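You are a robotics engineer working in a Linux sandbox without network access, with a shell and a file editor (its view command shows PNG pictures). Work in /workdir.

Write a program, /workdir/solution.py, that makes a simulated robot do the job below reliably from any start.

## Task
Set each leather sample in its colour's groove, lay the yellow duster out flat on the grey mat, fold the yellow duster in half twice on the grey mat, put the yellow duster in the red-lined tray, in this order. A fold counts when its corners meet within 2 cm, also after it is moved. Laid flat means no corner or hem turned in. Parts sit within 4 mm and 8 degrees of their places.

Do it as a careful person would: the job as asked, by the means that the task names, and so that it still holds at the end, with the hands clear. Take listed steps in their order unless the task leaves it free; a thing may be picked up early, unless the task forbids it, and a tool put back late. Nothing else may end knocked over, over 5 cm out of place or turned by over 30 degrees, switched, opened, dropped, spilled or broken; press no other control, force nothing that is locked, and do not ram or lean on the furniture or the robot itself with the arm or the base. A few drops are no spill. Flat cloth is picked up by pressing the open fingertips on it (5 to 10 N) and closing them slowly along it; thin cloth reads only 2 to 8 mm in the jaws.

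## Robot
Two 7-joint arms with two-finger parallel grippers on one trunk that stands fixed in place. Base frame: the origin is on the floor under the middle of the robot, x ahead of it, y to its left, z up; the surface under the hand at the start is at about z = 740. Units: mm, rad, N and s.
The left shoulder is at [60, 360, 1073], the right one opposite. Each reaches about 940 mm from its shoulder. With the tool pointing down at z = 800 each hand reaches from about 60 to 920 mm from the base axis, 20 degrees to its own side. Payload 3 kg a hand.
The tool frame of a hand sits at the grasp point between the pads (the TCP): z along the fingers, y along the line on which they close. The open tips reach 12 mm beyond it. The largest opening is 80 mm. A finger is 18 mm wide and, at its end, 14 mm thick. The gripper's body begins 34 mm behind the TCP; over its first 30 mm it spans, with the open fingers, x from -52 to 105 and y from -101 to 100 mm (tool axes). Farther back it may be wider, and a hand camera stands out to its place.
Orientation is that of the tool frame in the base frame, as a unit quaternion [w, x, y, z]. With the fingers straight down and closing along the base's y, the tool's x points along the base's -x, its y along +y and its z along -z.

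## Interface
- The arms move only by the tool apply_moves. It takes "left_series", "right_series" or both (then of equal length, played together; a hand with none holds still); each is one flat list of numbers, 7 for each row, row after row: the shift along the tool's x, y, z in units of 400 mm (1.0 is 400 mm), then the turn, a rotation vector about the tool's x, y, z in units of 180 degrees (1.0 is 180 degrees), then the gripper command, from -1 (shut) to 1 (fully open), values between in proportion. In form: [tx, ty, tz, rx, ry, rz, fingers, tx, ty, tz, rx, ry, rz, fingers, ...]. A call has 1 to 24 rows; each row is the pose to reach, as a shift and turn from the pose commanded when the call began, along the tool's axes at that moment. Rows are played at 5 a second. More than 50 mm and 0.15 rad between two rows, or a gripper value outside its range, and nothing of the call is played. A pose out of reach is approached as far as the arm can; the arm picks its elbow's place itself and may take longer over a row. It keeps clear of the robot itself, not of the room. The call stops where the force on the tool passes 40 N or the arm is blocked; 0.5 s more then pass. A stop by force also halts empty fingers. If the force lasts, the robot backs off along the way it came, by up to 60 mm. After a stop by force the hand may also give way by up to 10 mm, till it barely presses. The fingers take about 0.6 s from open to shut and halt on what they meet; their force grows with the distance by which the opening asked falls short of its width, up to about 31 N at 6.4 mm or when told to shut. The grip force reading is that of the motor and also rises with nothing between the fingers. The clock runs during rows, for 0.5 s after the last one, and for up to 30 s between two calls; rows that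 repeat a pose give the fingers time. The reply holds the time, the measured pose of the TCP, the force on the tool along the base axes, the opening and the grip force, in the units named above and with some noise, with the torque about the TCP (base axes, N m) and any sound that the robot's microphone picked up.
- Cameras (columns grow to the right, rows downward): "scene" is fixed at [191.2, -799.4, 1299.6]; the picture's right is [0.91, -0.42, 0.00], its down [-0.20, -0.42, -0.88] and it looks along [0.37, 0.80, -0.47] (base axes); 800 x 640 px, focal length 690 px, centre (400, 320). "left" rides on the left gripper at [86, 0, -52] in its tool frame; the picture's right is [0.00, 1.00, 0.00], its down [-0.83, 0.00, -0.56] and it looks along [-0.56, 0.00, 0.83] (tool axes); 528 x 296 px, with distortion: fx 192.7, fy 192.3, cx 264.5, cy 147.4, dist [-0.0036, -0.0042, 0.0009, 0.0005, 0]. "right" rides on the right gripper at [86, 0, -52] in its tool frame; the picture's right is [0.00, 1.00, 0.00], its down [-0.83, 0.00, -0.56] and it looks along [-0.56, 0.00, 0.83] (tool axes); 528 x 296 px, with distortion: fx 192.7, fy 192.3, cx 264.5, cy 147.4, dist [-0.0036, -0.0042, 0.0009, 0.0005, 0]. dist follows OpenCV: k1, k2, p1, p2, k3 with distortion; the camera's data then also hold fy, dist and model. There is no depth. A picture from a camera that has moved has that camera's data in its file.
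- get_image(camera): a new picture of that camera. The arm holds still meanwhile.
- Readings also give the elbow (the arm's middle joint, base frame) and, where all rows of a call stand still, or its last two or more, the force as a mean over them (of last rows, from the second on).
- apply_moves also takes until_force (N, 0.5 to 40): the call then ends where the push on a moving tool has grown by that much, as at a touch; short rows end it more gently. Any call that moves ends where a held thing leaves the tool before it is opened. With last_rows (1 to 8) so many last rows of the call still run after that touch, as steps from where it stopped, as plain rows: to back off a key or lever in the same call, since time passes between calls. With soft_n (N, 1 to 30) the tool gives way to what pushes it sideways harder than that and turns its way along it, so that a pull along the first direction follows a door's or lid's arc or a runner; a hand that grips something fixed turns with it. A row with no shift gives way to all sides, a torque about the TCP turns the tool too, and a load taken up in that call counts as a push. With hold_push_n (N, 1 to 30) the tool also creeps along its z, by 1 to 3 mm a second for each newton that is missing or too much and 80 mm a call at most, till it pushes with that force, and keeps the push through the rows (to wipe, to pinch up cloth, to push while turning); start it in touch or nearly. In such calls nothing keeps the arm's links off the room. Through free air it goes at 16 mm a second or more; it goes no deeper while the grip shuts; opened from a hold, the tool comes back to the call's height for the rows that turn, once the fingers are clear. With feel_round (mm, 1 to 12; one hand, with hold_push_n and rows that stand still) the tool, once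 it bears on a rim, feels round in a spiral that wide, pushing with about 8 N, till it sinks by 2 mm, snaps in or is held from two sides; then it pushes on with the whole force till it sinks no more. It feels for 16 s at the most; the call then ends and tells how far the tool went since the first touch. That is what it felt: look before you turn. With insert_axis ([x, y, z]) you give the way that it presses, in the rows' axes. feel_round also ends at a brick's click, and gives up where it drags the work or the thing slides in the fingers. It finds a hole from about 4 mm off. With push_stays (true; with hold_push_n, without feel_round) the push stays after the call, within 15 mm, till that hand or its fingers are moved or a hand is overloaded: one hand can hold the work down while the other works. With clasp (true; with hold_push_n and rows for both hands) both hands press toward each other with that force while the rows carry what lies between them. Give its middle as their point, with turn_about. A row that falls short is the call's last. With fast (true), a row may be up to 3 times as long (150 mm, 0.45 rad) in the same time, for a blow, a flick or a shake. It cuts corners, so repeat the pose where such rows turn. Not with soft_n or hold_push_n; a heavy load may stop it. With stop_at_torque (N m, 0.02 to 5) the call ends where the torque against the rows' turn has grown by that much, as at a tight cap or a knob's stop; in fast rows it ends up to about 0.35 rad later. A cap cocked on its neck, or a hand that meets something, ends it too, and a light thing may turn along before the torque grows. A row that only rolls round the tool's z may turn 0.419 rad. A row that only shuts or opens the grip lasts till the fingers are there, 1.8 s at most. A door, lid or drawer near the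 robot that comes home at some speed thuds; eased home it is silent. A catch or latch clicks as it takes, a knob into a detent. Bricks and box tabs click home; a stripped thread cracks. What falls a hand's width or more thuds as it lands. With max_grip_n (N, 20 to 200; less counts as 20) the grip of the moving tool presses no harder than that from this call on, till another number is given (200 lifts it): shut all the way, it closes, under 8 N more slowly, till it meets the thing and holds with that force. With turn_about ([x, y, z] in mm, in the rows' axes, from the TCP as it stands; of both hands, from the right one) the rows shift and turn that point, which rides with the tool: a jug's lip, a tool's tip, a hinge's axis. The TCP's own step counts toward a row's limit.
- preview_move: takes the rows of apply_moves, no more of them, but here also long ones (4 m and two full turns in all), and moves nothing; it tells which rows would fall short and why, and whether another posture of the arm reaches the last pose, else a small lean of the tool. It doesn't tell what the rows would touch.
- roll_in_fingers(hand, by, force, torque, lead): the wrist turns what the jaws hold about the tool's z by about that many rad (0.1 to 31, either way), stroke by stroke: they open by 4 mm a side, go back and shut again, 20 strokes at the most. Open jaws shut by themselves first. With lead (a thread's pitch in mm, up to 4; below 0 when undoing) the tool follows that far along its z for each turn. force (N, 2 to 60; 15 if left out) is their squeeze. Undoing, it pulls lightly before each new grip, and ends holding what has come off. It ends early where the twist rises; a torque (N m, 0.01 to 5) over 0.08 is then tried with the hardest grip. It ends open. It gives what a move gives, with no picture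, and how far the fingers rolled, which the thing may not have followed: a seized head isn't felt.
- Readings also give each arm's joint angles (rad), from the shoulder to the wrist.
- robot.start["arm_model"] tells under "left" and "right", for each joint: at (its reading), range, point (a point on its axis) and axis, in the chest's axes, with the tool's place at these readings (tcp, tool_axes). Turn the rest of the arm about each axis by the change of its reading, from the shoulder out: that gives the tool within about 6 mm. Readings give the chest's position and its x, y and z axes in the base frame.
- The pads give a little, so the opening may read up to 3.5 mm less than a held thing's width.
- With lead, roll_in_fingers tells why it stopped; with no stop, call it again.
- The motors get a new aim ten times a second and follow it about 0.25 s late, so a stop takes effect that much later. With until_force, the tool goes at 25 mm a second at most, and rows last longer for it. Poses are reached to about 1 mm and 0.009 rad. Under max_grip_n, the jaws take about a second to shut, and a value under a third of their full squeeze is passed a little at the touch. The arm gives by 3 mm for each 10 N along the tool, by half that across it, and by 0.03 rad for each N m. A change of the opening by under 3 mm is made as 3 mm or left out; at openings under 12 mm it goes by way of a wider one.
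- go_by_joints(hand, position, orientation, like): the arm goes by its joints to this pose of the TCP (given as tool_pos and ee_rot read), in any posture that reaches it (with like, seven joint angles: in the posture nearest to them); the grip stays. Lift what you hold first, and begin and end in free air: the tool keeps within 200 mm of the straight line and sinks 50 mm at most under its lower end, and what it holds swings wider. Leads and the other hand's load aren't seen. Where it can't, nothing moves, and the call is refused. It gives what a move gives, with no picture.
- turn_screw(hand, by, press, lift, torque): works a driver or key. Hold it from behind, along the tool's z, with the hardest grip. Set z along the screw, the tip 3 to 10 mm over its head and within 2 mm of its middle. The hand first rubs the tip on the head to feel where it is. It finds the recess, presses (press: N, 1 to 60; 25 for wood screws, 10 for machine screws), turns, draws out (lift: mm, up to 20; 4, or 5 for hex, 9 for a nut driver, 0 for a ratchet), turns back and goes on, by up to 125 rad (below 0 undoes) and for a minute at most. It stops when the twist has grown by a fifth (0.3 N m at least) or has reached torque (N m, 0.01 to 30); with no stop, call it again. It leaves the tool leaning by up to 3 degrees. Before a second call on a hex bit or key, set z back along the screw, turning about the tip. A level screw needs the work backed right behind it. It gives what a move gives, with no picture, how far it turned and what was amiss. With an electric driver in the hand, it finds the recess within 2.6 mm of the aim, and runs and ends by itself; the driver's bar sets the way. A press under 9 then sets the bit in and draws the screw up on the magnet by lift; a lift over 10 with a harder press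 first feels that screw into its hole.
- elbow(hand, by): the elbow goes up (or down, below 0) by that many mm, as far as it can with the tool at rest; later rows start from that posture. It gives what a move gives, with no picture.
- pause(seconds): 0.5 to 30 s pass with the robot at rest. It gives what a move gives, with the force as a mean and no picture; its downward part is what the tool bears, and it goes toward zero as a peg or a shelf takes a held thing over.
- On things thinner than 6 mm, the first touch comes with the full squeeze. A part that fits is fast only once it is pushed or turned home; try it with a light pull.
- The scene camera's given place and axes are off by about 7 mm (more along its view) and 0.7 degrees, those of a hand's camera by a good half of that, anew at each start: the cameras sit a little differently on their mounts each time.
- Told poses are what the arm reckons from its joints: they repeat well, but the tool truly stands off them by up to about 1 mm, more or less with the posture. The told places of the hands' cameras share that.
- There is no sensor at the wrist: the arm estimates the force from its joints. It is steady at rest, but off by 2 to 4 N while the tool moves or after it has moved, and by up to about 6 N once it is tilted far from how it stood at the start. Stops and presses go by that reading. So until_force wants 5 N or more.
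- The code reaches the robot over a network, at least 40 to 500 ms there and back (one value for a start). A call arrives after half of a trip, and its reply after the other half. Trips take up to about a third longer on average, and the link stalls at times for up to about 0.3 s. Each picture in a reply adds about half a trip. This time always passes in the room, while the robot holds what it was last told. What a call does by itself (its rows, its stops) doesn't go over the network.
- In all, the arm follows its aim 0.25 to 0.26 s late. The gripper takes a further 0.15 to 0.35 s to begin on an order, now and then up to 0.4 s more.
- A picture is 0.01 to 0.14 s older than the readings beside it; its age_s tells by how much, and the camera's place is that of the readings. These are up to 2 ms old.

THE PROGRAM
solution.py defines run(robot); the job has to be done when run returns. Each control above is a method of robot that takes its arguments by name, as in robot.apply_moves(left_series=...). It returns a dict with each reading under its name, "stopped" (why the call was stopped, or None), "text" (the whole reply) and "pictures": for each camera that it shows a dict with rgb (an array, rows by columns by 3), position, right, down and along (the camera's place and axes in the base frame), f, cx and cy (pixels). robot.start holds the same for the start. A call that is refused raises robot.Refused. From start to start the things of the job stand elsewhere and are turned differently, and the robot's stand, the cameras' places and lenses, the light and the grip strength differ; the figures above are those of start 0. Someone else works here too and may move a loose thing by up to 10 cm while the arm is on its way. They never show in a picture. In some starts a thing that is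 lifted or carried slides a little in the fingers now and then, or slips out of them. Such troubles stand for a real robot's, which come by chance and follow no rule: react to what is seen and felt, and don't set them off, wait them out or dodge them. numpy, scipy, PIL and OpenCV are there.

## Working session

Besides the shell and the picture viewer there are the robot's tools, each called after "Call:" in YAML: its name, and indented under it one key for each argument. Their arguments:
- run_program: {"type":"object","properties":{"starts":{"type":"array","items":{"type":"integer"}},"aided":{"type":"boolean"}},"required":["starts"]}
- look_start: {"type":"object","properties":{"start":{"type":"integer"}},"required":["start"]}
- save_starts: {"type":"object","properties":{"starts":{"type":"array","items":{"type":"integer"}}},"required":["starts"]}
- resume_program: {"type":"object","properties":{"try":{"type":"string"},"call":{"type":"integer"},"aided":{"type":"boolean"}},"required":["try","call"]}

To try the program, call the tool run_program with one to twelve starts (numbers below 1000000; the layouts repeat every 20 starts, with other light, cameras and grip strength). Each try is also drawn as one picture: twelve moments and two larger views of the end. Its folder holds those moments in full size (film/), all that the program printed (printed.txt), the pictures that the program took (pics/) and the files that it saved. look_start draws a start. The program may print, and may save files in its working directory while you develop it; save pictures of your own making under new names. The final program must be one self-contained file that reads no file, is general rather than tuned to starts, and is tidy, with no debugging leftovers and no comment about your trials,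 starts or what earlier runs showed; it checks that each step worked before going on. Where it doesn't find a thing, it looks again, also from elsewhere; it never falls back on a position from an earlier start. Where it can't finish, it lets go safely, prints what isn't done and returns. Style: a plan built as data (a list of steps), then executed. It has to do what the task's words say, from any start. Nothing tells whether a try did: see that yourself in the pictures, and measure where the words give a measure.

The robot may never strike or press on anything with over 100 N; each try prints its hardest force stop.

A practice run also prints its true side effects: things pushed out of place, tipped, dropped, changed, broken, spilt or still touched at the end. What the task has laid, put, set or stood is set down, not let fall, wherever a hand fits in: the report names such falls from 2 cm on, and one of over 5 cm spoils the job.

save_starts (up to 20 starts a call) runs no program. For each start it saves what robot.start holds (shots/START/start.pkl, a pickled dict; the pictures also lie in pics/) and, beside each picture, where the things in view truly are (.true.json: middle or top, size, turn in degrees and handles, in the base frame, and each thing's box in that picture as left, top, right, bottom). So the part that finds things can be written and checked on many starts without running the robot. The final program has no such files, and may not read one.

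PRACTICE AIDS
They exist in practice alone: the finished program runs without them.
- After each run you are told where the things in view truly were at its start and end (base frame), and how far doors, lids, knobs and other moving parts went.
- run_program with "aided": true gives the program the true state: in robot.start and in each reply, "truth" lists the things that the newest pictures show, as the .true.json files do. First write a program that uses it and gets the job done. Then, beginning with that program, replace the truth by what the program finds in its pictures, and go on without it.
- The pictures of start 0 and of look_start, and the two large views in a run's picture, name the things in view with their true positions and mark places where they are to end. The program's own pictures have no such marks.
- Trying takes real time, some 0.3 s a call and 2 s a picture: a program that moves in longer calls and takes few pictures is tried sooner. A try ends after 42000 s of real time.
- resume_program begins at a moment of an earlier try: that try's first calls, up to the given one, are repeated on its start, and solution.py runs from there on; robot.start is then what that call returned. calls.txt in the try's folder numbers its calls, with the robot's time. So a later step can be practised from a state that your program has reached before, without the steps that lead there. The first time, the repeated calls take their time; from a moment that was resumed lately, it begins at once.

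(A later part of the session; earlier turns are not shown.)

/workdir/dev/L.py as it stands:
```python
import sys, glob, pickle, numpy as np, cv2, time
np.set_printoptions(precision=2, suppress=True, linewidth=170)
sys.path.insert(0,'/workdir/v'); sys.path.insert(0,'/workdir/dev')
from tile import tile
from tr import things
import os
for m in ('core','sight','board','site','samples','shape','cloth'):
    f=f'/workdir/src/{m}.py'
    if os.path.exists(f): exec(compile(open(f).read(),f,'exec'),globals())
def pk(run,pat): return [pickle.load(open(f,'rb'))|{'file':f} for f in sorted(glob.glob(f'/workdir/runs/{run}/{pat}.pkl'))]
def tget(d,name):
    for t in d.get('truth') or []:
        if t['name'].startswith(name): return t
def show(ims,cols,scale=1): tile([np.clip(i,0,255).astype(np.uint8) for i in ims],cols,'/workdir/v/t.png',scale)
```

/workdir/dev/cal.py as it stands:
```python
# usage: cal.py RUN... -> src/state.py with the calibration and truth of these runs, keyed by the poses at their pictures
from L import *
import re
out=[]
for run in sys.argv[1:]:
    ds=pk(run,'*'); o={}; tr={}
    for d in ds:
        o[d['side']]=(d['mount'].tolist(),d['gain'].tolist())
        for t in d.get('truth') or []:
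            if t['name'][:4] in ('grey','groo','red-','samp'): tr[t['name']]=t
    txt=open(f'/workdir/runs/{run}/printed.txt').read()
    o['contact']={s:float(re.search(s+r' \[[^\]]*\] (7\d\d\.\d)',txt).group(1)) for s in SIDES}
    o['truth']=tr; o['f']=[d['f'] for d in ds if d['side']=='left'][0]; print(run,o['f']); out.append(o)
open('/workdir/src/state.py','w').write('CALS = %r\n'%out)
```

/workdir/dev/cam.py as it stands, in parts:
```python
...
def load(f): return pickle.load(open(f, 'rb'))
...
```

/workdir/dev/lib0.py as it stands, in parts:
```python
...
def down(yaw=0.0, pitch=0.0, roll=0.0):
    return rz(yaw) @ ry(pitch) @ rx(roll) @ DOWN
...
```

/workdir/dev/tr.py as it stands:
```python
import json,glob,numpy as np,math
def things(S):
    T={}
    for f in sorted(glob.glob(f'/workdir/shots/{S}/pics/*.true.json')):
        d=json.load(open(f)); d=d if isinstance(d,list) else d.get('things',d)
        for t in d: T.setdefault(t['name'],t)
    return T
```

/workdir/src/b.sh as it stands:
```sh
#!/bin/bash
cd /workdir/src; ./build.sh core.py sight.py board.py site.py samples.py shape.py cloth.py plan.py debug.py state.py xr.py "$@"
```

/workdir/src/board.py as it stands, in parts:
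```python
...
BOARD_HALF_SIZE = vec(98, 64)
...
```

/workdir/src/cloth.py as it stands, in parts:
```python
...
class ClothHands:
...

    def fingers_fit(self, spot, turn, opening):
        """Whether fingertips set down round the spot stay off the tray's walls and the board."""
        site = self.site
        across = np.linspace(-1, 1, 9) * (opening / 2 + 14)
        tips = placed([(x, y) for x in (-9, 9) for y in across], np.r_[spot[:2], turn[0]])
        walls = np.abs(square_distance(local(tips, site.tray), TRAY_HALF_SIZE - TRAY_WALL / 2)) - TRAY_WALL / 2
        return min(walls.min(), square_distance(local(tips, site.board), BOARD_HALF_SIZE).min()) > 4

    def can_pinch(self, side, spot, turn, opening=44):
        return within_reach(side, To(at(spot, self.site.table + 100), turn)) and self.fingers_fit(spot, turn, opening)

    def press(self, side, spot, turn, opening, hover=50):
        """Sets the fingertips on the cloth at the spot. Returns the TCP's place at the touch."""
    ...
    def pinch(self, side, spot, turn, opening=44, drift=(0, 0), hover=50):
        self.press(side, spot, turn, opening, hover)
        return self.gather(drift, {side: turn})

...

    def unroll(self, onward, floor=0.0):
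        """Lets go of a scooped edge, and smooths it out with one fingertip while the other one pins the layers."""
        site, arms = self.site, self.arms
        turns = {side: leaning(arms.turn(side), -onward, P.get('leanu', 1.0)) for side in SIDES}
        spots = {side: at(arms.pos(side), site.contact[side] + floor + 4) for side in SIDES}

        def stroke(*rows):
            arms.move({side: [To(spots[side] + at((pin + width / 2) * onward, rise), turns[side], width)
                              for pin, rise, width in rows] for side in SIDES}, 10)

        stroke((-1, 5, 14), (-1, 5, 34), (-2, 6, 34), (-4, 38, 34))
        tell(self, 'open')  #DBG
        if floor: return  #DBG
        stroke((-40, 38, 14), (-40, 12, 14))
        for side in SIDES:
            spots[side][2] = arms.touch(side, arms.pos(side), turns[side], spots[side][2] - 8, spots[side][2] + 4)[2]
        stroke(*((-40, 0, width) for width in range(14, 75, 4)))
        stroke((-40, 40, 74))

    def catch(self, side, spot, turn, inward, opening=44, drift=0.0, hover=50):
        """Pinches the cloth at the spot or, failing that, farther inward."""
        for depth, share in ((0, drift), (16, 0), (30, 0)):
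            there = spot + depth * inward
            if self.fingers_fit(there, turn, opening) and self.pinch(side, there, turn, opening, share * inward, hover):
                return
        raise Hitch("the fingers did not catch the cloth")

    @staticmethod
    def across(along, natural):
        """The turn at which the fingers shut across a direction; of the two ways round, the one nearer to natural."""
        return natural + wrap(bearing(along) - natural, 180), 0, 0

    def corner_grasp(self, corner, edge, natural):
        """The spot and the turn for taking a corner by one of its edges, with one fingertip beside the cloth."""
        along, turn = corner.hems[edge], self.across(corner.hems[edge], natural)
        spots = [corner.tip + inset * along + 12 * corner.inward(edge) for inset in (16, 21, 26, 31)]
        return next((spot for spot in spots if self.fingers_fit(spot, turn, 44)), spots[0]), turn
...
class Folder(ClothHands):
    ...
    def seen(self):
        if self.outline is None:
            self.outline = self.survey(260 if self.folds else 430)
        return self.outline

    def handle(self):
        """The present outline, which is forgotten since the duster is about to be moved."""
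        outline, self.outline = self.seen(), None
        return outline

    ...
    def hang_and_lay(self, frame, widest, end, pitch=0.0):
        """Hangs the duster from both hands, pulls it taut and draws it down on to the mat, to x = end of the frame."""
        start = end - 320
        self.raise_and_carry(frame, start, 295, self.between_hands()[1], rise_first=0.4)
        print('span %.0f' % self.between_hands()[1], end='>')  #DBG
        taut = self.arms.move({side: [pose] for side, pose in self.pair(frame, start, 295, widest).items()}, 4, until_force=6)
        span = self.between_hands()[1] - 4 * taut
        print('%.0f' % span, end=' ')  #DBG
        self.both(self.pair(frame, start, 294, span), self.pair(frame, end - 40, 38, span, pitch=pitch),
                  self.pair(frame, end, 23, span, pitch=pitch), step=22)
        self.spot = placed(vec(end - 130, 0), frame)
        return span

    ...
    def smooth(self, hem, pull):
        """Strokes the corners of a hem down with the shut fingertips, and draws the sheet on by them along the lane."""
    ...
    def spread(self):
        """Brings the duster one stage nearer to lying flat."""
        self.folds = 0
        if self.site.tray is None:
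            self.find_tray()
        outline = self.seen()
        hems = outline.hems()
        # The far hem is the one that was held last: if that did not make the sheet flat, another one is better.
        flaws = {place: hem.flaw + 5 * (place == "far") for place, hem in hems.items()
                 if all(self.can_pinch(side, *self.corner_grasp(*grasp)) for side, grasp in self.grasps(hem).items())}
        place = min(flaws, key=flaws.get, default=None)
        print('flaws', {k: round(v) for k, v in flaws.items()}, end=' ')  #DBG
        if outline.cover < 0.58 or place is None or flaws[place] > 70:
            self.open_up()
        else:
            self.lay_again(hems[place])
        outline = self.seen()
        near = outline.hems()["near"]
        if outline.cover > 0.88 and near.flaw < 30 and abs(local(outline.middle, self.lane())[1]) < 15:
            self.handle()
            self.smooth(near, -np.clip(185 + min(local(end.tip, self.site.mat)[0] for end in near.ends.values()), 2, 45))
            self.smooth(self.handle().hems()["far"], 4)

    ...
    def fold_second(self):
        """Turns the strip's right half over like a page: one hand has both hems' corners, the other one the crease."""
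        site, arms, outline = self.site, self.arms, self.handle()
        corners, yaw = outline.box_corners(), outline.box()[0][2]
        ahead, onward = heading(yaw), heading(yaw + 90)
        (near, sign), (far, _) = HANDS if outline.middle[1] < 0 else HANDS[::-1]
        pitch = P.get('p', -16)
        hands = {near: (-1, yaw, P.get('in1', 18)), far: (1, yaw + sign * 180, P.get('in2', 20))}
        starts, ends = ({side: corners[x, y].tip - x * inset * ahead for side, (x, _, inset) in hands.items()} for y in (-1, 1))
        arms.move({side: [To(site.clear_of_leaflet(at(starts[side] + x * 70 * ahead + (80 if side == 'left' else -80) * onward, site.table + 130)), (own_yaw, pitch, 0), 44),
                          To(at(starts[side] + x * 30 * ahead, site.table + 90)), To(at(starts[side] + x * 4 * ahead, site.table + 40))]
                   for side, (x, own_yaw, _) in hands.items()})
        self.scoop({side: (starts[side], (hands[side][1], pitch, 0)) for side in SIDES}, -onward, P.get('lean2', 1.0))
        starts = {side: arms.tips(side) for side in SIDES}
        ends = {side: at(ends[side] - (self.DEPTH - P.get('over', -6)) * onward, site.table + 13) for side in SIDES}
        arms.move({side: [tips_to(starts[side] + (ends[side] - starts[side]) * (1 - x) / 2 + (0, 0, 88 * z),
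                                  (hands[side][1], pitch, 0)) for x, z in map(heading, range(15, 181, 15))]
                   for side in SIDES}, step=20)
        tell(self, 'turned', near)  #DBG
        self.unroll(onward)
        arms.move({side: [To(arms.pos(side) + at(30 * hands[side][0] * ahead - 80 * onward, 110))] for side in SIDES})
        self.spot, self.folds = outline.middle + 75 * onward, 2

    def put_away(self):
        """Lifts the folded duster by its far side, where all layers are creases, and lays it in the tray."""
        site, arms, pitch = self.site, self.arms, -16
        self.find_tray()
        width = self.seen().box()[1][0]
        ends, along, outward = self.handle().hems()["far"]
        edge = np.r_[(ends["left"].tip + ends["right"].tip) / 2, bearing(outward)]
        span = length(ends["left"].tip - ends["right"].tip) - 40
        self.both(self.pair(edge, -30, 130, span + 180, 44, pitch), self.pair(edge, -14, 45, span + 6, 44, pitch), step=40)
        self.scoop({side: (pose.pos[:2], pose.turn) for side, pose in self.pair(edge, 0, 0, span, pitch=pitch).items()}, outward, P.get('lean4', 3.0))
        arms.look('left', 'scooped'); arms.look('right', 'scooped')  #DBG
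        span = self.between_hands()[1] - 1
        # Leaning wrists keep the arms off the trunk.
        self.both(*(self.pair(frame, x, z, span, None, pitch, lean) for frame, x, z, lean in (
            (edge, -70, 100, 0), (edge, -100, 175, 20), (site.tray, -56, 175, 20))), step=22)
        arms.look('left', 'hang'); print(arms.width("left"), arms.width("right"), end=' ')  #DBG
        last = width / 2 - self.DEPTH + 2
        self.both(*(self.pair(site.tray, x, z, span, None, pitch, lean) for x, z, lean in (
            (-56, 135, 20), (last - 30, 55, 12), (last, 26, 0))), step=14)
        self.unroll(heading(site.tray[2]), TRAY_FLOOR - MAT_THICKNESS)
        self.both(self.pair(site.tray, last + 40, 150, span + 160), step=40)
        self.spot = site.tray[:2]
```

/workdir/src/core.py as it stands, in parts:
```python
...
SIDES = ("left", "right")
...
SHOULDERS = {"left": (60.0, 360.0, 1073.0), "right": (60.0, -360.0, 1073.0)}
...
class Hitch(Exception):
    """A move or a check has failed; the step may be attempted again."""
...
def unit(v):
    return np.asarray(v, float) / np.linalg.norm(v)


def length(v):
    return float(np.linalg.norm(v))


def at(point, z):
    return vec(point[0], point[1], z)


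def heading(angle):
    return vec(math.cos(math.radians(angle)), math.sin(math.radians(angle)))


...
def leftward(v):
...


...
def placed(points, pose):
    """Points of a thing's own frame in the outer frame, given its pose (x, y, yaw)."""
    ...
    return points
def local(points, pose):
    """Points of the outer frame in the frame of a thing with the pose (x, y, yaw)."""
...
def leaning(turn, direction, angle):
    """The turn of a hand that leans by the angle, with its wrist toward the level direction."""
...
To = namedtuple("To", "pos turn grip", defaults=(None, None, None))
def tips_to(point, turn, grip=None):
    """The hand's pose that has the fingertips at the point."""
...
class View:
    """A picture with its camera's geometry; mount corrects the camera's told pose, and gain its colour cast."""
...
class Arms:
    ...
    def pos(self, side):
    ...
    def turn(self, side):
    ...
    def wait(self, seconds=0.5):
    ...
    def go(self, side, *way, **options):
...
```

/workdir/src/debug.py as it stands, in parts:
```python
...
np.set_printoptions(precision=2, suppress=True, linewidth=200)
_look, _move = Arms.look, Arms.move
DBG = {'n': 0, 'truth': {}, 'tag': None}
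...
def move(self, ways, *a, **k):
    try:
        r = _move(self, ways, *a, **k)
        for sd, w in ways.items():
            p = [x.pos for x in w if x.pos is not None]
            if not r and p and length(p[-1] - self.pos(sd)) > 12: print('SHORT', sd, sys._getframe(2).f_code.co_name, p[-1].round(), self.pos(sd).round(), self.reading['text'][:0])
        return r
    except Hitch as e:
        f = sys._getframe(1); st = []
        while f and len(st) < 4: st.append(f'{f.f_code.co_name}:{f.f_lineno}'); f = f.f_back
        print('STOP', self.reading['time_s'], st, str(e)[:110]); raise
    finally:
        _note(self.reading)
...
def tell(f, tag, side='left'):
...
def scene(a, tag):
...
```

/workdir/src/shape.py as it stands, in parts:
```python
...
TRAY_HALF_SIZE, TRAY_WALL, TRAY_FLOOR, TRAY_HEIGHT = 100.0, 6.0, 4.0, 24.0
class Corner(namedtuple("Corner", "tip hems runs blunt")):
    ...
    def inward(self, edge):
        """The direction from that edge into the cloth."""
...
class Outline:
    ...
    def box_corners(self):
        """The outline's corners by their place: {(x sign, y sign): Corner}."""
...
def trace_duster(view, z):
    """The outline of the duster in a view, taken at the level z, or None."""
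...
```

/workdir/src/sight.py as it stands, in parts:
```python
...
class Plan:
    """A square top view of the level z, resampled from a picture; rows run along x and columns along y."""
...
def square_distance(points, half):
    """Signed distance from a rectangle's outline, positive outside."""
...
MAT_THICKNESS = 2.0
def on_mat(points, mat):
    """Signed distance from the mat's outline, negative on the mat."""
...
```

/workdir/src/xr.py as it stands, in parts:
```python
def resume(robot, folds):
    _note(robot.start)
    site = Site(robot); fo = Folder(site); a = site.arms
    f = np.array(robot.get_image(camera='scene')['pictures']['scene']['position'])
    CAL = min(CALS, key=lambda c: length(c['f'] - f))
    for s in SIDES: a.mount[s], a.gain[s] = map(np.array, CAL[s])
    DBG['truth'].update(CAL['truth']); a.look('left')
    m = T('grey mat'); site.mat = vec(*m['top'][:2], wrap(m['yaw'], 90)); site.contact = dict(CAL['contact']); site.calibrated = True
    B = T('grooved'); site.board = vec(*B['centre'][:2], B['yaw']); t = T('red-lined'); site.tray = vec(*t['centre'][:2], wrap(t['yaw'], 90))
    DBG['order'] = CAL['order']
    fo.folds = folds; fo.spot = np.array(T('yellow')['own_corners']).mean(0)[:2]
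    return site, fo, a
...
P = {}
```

```bash
cd /workdir/src; python3 - <<'E'
s=open('debug.py').read()
s=s.replace("_look, _move = ","""import builtins
_log = open('log.txt', 'w')
def print(*a, **k): builtins.print(*a, **k, file=_log, flush=True)
_look, _move = """)
s=s.replace("self.reading['text'][:0]","' '.join(l for l in self.reading['text'].split(chr(10)) if not l.startswith(('left_', 'right_', 'time', 'chest', 'truth')))[:260]")
open('debug.py','w').write(s)
s=open('xr.py').read()
s=s.replace("DBG['order'] = CAL['order']","DBG['order'] = ([None] + [o for t, o in CAL['order'] if t <= robot.start['time_s']])[-1]")
open('xr.py','w').write(s)
s=open('cloth.py').read()
a=s.index("    def fingers_fit("); b=s.index("    def can_pinch(")
s=s[:a]+'''    def fingers_fit(self, spot, turn, opening):
        """Whether fingertips set down round the spot can shut without meeting the tray, the board or the mat's edge."""
        site = self.site
        across = np.r_[-opening / 2 - 14, np.linspace(-opening / 2, opening / 2, 7), opening / 2 + 14]
        tips = placed([[(x, y) for y in across] for x in (-9, 9)], np.r_[spot[:2], turn[0]])
        walls = np.abs(square_distance(local(tips, site.tray), TRAY_HALF_SIZE - TRAY_WALL / 2)) - TRAY_WALL / 2
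        beyond_mat = on_mat(tips, site.mat).min(0)
        return (min(walls.min(), square_distance(local(tips, site.board), BOARD_HALF_SIZE).min()) > 4
                and (beyond_mat[1:-1].max() < -2 or beyond_mat.min() > 2))

'''+s[b:]
a=s.index("    def catch("); b=s.index("    @staticmethod\n    def across")
s=s[:a]+'''    def catch(self, side, spot, turn, inward, opening=44, drift=0.0, hover=50):
        """Pinches the cloth at the spot or, failing that, farther inward."""
        depth = 0
        while depth < 48:
            if not self.fingers_fit(spot + depth * inward, turn, opening):
                depth += 2
            elif self.pinch(side, spot + depth * inward, turn, opening, drift * (depth < 10) * inward, hover):
                return
            else:
                depth += 16
        raise Hitch("the fingers did not catch the cloth")

'''+s[b:]
s=s.replace("np.clip(185 + min(local(end.tip, self.site.mat)[0] for end in near.ends.values()), 2, 45)","np.clip(min(room), 2, 45)")
s=s.replace("            self.smooth(near,","""            room = [min(172 + local(end.tip, self.site.mat)[0], length(end.tip - SHOULDERS[side][:2]) - 285)
                    for side, end in near.ends.items()]
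            self.smooth(near,""")
s=s.replace(".items()}, 4, until_force=6)",".items()}, 3, until_force=5.5)")
open('cloth.py','w').write(s)
s=open('../dev/cal.py').read()
s=s.replace("o['f']=[d['f'] for d in ds if d['side']=='left'][0]; print(run,o['f']);","""o['f']=list(map(float,pickle.load(open(f'/workdir/runs/{run}/scene.pos','rb')))); print(run,o['f']); o['order']=[(d['reading']['time_s'],[int(np.argmax(np.array(t['own_corners'])[:,:2]@q)) for q in ((1,1),(-1,1),(-1,-1),(1,-1))]) for d in ds for t in [tget(d,'yellow')] if t and t['lies_open']>0.9];""")
open('../dev/cal.py','w').write(s)
E
cd ../dev; python3 cal.py $(ls ../runs | grep ^092); cat > cn.py <<'E'
# usage: cn.py RUN:n ... -> call numbers of these pictures
from L import *
for a in sys.argv[1:]:
    run,n=a.split(':'); t=pk(run,'%03d_*'%int(n))[0]['reading']['time_s']
    print(a,next(c[0] for c in map(str.split,open(f'/workdir/runs/{run}/calls.txt')) if c[3]=='get_image' and float(c[1])>=t-0.05),t)
E
python3 cn.py 092_start6:20 092_start5:28 092_start15:20 092_start12:30 092_start8:23 092_start6:23; cd ../src; cat > x18.py <<'E'
def run(robot):
  try:
    site, fo, a = resume(robot, 1); P.update(v=1, lean2=2.2)
    fo.fold_second(); fo.seen()
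  except Exception as e: print(traceback.format_exc()[-300:])
E
./b.sh x18.py
```

```text
092_start12 [83.0, -1196.7, 1233.1]
092_start15 [10.5, -860.1, 1294.0]
092_start4 [62.5, -1065.7, 1068.8]
092_start5 [-123.5, -1090.5, 1172.7]
092_start6 [65.9, 722.6, 1274.5]
092_start8 [161.7, 810.0, 1168.1]
092_start6:20 133 322.2
092_start5:28 222 511.8
092_start15:20 127 264.8
092_start12:30 257 616.7
092_start8:23 159 372.7
092_start6:23 157 377.2
built
```

Call:
resume_program:
  try: "092_start6"
  call: 133
  aided: true

```text
start 6: the program ran to its end; ended at 386 s after 37 calls; force stops 0; side effects: none; picture: runs/093_start6/film.png
truly, at the start (base frame, mm): grooved sample board middle [345.0, -317.0, 748.0], turned -80.0 degrees; tan leather sample middle [697.0, -302.0, 745.0], turned 176.0 degrees; black leather sample middle [543.0, -418.0, 745.0], turned -80.0 degrees; red leather sample middle [642.0, -485.0, 745.0], turned -106.0 degrees; teal leather sample middle [505.0, -327.0, 745.0], turned -99.0 degrees; brown studded leather sample middle [439.0, -485.0, 745.0], turned -79.0 degrees; silver glitter leather sample middle [499.0, -376.0, 745.0], turned -85.0 degrees; pink glitter leather sample middle [604.0, -336.0, 745.0], turned -35.0 degrees; yellow duster middle [638.0, 241.0, 757.0], its own corners [[724.0, 275.0, 741.0], [723.0, 190.0, 741.0], [563.0, 280.0, 741.0], [645.0, 333.0, 741.0]], 22% lying open; grey mat top [467.0, -90.0, 742.0], turned 90.0 degrees; cloth tray top [387.0, 206.0, 744.0], turned -91.0 degrees; red-lined tray middle [387.0, 206.0, 752.0], turned -91.0 degrees; sample leaflet middle [816.0, -305.0, 873.0], turned -90.0 degrees
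truly, at the end (base frame, mm): grooved sample board middle [345.0, -317.0, 748.0], turned -80.0 degrees; tan leather sample middle [697.0, -302.0, 745.0], turned 176.0 degrees; black leather sample middle [543.0, -418.0, 745.0], turned -80.0 degrees; red leather sample middle [642.0, -485.0, 745.0], turned -106.0 degrees; teal leather sample middle [505.0, -327.0, 745.0], turned -99.0 degrees; brown studded leather sample middle [439.0, -485.0, 745.0], turned -79.0 degrees; silver glitter leather sample middle [499.0, -376.0, 745.0], turned -85.0 degrees; pink glitter leather sample middle [604.0, -336.0, 745.0], turned -35.0 degrees; yellow duster middle [475.0, 21.0, 745.0], its own corners [[406.0, 77.0, 749.0], [406.0, 97.0, 744.0], [401.0, 89.0, 743.0], [414.0, 89.0, 752.0]], 27% lying open; grey mat top [467.0, -90.0, 742.0], turned 90.0 degrees; cloth tray top [387.0, 207.0, 744.0], turned -91.0 degrees; folded teal t-shirt middle [423.0, -652.0, 771.0], turned -89.0 degrees; folded teal t-shirt middle [426.0, -648.0, 750.0], turned -91.0 degrees; red-lined tray middle [387.0, 207.0, 752.0], turned -91.0 degrees; blue-lined tray middle [632.0, -655.0, 750.0], turned -90.0 degrees; pink tin middle [407.0, -855.0, 755.0], turned -90.0 degrees
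```

Call:
resume_program:
  try: "092_start15"
  call: 127
  aided: true

```text
start 15: the program ran to its end; ended at 318 s after 37 calls; force stops 0; side effects: none; picture: runs/094_start15/film.png
truly, at the start (base frame, mm): grooved sample board middle [483.0, -407.0, 746.0], turned -92.0 degrees; tan leather sample middle [744.0, -396.0, 745.0], turned -101.0 degrees; black leather sample middle [760.0, -529.0, 745.0], turned -78.0 degrees; red leather sample middle [738.0, -470.0, 745.0], turned -88.0 degrees; teal leather sample middle [617.0, -321.0, 745.0], turned -80.0 degrees; brown studded leather sample middle [610.0, -467.0, 745.0], turned -81.0 degrees; silver glitter leather sample middle [612.0, -385.0, 745.0], turned -61.0 degrees; pink glitter leather sample middle [758.0, -342.0, 745.0], turned -82.0 degrees; yellow duster middle [734.0, 233.0, 755.0], its own corners [[827.0, 280.0, 741.0], [839.0, 195.0, 753.0], [641.0, 223.0, 741.0], [668.0, 307.0, 742.0]], 29% lying open; grey mat top [567.0, -90.0, 742.0], turned 90.0 degrees; cloth tray top [480.0, 243.0, 744.0], turned -90.0 degrees; red-lined tray middle [480.0, 243.0, 752.0], turned -90.0 degrees; folded teal t-shirt middle [523.0, -652.0, 771.0], turned -89.0 degrees; sample leaflet middle [918.0, -279.0, 873.0], turned -91.0 degrees; folded teal t-shirt middle [526.0, -648.0, 750.0], turned -91.0 degrees; blue-lined tray middle [732.0, -655.0, 750.0], turned -90.0 degrees
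truly, at the end (base frame, mm): grooved sample board middle [483.0, -407.0, 746.0], turned -92.0 degrees; tan leather sample middle [744.0, -396.0, 745.0], turned -101.0 degrees; black leather sample middle [760.0, -529.0, 745.0], turned -78.0 degrees; red leather sample middle [738.0, -470.0, 745.0], turned -88.0 degrees; teal leather sample middle [617.0, -321.0, 745.0], turned -80.0 degrees; brown studded leather sample middle [610.0, -467.0, 745.0], turned -81.0 degrees; silver glitter leather sample middle [612.0, -385.0, 745.0], turned -61.0 degrees; pink glitter leather sample middle [758.0, -342.0, 745.0], turned -82.0 degrees; yellow duster middle [572.0, 4.0, 745.0], its own corners [[507.0, 67.0, 752.0], [505.0, 77.0, 743.0], [500.0, 76.0, 743.0], [509.0, 74.0, 747.0]], 26% lying open; grey mat top [567.0, -90.0, 742.0], turned 90.0 degrees; cloth tray top [480.0, 243.0, 744.0], turned -90.0 degrees; folded teal t-shirt middle [523.0, -652.0, 771.0], turned -89.0 degrees; folded teal t-shirt middle [526.0, -648.0, 750.0], turned -91.0 degrees; red-lined tray middle [480.0, 243.0, 752.0], turned -90.0 degrees; sample leaflet middle [918.0, -279.0, 873.0], turned -91.0 degrees; blue-lined tray middle [732.0, -655.0, 750.0], turned -90.0 degrees
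```

```bash
cd /workdir; for r in $(ls runs | tail -2); do echo $r; cat runs/$r/log.txt; echo; done
```

```text
093_start6
[2 0.49 152x301 d5 f1,5,4,2 T2 -3,-6,0 T1 0,-2,2] z3.5 z3.2     [[405 -181 742] [407 99 743] [403 92 743] [414 -179 745]]
    [[405 -171 742] [407 99 743] [403 92 743] [413 -171 747]]
    [[408 -171 742] [407 99 744] [403 91 743] [415 -170 750]]
w2.0 w2.9 (turned T2 -4,-8,-1 T1 8,-40,7 B1 2,-42,3 max 42) (open T2 -5,-8,-1 T1 14,-16,10 B1 4,-29,4 max 30) [11 0.25 153x153 d4 f2,5,4,2 T2 -5,-8,-1 T1 8,-8,8 B1 0,-20,5 max 21] 
094_start15
[2 0.50 151x304 d5 f1,1,3,2 T2 -1,5,0 T1 -2,6,0] z3.4 z3.4     [[513 -190 752] [506 77 743] [501 76 743] [512 -196 759]]
    [[513 -189 753] [506 77 743] [501 76 743] [516 -190 762]]
    [[513 -189 760] [506 77 743] [501 76 743] [516 -189 768]]
w2.2 w3.3 (turned T2 -7,-2,1 T1 11,-40,25 B1 8,-40,17 max 48) (open T2 -5,-1,0 T1 4,-6,5 B1 3,-22,18 max 29) [11 0.25 154x148 d2 f2,3,3,2 T2 -5,-1,0 T1 4,-3,4 B1 2,-10,9 max 15] 
```

```bash
cd /workdir/dev; cat > rg.py <<'E'
from L import *
def ridge(v,o,s=1.8):
    pl=Plan(v,o.middle,200,746,1.0)
    g=np.log(pl.rgb.mean(-1)+8)
    a,b,c=(ndimage.gaussian_filter(g,s,order=k) for k in ((2,0),(1,1),(0,2)))
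    r=((a+c)/2+np.hypot((a-c)/2,b))*s*s
    m=np.zeros(g.shape,np.uint8); cv2.fillPoly(m,[np.round((o.points-pl.origin)/pl.scale)[:,::-1].astype(np.int32)],1)
    return pl,r,ndimage.distance_transform_edt(m)
a=[]
for arg in sys.argv[2:]:
    run,ns=arg.split(':')
    for n in ns.split(','):
        d=pk(run,'%03d_*'%int(n))[0]; v=View(d,d['mount'],d['gain']); o=trace_duster(v,746); pl,r,dist=ridge(v,o)
        im=pl.rgb.copy(); c=np.array(tget(d,'yellow')['own_corners'])
        h=np.clip(r*(dist>5)/0.04,0,1)[...,None]*np.where(dist>14,255,140)[...,None]*np.ones(3)
        for q in c: cv2.circle(h,tuple(np.round(q[:2]-pl.origin)[::-1].astype(int).tolist()),2,(255,0,0),-1)
        x=np.vstack([im[::-1,::-1],h[::-1,::-1]]).copy()
        cv2.putText(x,'%s:%s %d %d %d'%(run.split('start')[1],n,*[((r>t)&(dist>14)).sum() for t in (0.012,0.02,0.03)]),(2,210),0,0.42,(255,60,255),1); a.append(x)
show(a,int(sys.argv[1]))
E
python3 rg.py 7 092_start12:33,40 092_start4:29 092_start15:23,30 092_start6:23,39,46,26 092_start5:31,53,60 093_start6:11 094_start15:11
```

```text
(no output)
```

View /workdir/v/t.png

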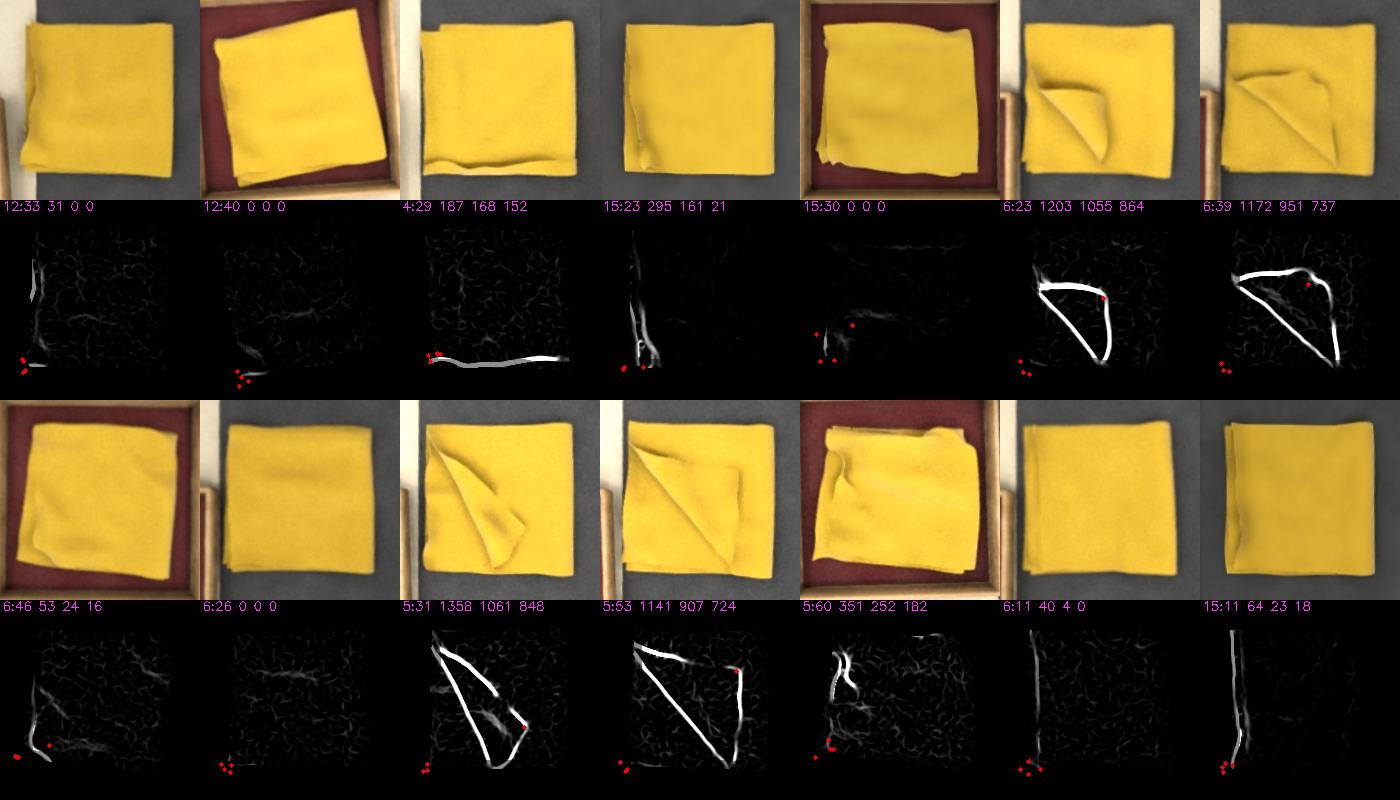

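```bash
cd /workdir/src; python3 - <<'E'
s=open('cloth.py').read()
a=s.index("    def unroll("); b=s.index("    def catch(")
s=s[:a]+'''    def stretch(self, sides, onward):
        """Opens the pressed fingertips so that one pins the layers while the other one smooths them onward."""
        arms = self.arms
        starts = {side: arms.pos(side) for side in sides}
        for stroke in ([(width, 0) for width in range(18, 79, 4)], [(78, 35)]):
            arms.move({side: [To(starts[side] + at((width / 2 - 7) * onward, rise), grip=width) for width, rise in stroke]
                       for side in sides}, 10)

    def drop_edge(self, onward):
        """Lets go of a scooped edge, which points onward."""
        self.arms.move({side: [To(self.arms.pos(side) + at(shift * onward, rise), grip=width)
                               for shift, rise, width in ((6, -1, 14), (16, -1, 34), (15, 0, 34), (13, 32, 34))]
                        for side in SIDES}, 10)

'''+s[b:]
s=s.replace("""        self.unroll(onward)
""","""        self.drop_edge(onward)
        tell(self, 'open')  #DBG
        turns = {side: leaning((hands[side][1], pitch, 0), -onward, 1) for side in SIDES}
        arms.move({side: [tips_to(ends[side] + at(-33 * onward, 32), turns[side], 14)] for side in SIDES})
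        for side in SIDES:
            self.press(side, ends[side][:2] - 33 * onward, turns[side], 14, 14)
        self.stretch(SIDES, onward)
""")
s=s.replace("        self.unroll(heading(site.tray[2]), TRAY_FLOOR - MAT_THICKNESS)\n","        self.drop_edge(heading(site.tray[2]))\n")
s=s.replace("(site.tray, -56, 175, 20)","(site.tray, -86, 170, 25)").replace("(edge, -100, 175, 20)","(edge, -100, 175, 25)").replace("(-56, 135, 20), (last - 30, 55, 12)","(-84, 130, 25), (-60, 90, 22), (last - 30, 50, 12)")
s=s.replace("P.get('over', -6)","P.get('over', 0)").replace("P.get('lean2', 1.0)","P.get('lean2', 2.2)")
s=s.replace("ends[side] - (self.DEPTH - P.get('over', 0)) * onward,","ends[side] - (self.DEPTH - P.get('over', 0)) * onward - 2 * ahead,")
s=s.replace("    def put_away(",'''    def tidy(self, depths):
        """Smooths the folded duster's top layer toward the corner where the four corners meet, and pats these down."""
        corner = self.handle().box_corners()[-1, 1]
        inward = unit(sum(corner.hems))
        turn = self.across(leftward(inward), 45)
        for depth in depths:
            self.press("left", corner.tip + depth * inward, leaning(turn, inward, 1), 14, 35)
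            self.stretch(["left"], -inward)
            tell(self, 'st')  #DBG
        for depth in (34, 18):
            self.press("left", corner.tip + depth * inward, turn, 0, 25)
            self.arms.wait(P.get('hold', 3))
            self.arms.go("left", To(self.arms.pos("left") + (0, 0, 30)))
            tell(self, 'pat')  #DBG

    def put_away(''')
open('cloth.py','w').write(s)
E
cat > x20.py <<'E'
def run(robot):
  try:
    site, fo, a = resume(robot, 2)
    fo.tidy((175, 130, 85)); fo.seen()
    fo.put_away(); fo.seen(); fo.tidy((85,)); fo.seen(); a.wait(20); tell(fo, 'later')
  except Exception as e: print(traceback.format_exc()[-300:])
E
./b.sh x20.py; cat > ../l.sh <<'E'
#!/bin/bash
cd /workdir; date; for r in $(ls runs | tail -${1:-1}); do echo "== $r"; grep -v "^$" runs/$r/log.txt | sed 's/untwist \[[^]]*\] \[[^]]*\] None/U/' | cut -c1-${W:-900}; echo; done
E
chmod +x ../l.sh
```

```text
built
```

Call:
resume_program:
  try: "092_start6"
  call: 157
  aided: true

```text
start 6: the program ran to its end; ended at 424 s after 27 calls; force stops 0; side effects: none; picture: runs/095_start6/film.png
truly, at the start (base frame, mm): grooved sample board middle [345.0, -317.0, 748.0], turned -80.0 degrees; tan leather sample middle [697.0, -302.0, 745.0], turned 176.0 degrees; black leather sample middle [543.0, -418.0, 745.0], turned -80.0 degrees; red leather sample middle [642.0, -485.0, 745.0], turned -106.0 degrees; teal leather sample middle [505.0, -327.0, 745.0], turned -99.0 degrees; brown studded leather sample middle [439.0, -485.0, 745.0], turned -79.0 degrees; silver glitter leather sample middle [499.0, -376.0, 745.0], turned -85.0 degrees; pink glitter leather sample middle [604.0, -336.0, 745.0], turned -35.0 degrees; yellow duster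 middle [638.0, 241.0, 757.0], its own corners [[724.0, 275.0, 741.0], [723.0, 190.0, 741.0], [563.0, 280.0, 741.0], [645.0, 333.0, 741.0]], 22% lying open; grey mat top [467.0, -90.0, 742.0], turned 90.0 degrees; cloth tray top [387.0, 206.0, 744.0], turned -91.0 degrees; red-lined tray middle [387.0, 206.0, 752.0], turned -91.0 degrees; sample leaflet middle [816.0, -305.0, 873.0], turned -90.0 degrees
truly, at the end (base frame, mm): grooved sample board middle [345.0, -317.0, 748.0], turned -80.0 degrees; tan leather sample middle [697.0, -302.0, 745.0], turned 176.0 degrees; black leather sample middle [543.0, -418.0, 745.0], turned -80.0 degrees; red leather sample middle [642.0, -485.0, 745.0], turned -106.0 degrees; teal leather sample middle [505.0, -327.0, 745.0], turned -99.0 degrees; brown studded leather sample middle [439.0, -485.0, 745.0], turned -79.0 degrees; silver glitter leather sample middle [499.0, -376.0, 745.0], turned -85.0 degrees; pink glitter leather sample middle [604.0, -336.0, 745.0], turned -35.0 degrees; yellow duster middle [476.0, 26.0, 745.0], its own corners [[410.0, 96.0, 751.0], [406.0, 97.0, 743.0], [404.0, 92.0, 743.0], [416.0, 101.0, 746.0]], 27% lying open; grey mat top [467.0, -90.0, 742.0], turned 90.0 degrees; cloth tray top [387.0, 206.0, 744.0], turned -91.0 degrees; red-lined tray middle [387.0, 206.0, 752.0], turned -91.0 degrees; folded teal t-shirt middle [423.0, -652.0, 771.0], turned -89.0 degrees; folded teal t-shirt middle [426.0, -648.0, 750.0], turned -91.0 degrees; blue-lined tray middle [632.0, -655.0, 750.0], turned -90.0 degrees; pink tin middle [407.0, -855.0, 755.0], turned -90.0 degrees
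```

```bash
/workdir/l.sh
```

```text
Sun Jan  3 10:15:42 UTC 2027
== 095_start6
[2 0.25 153x150 d4 f3,6,2,3 T2 -2,-6,0 T1 11,3,3 B1 74,-80,2 max 109] (st T2 -2,-6,0 T1 11,4,3 B1 6,-9,10 max 17) (st T2 -2,-6,0 T1 11,4,3 B1 7,-8,10 max 17) (st T2 -2,-5,0 T1 10,4,3 B1 4,-1,8 max 15) (pat T2 -2,-5,0 T1 10,4,3 B1 4,-1,8 max 15) 
    self.press("left", corner.tip + depth * inward, turn, 0, 25)
    ~~~~~~~~~~^^^^^^^^^^^^^^^^^^^^^^^^^^^^^^^^^^^^^^^^^^^^^^^^^^
  File "solution.py", line 1385, in press
    raise Hitch("the tray or the board is in the fingers' way")
<run_path>.Hitch: the tray or the board is in the fingers' way
```

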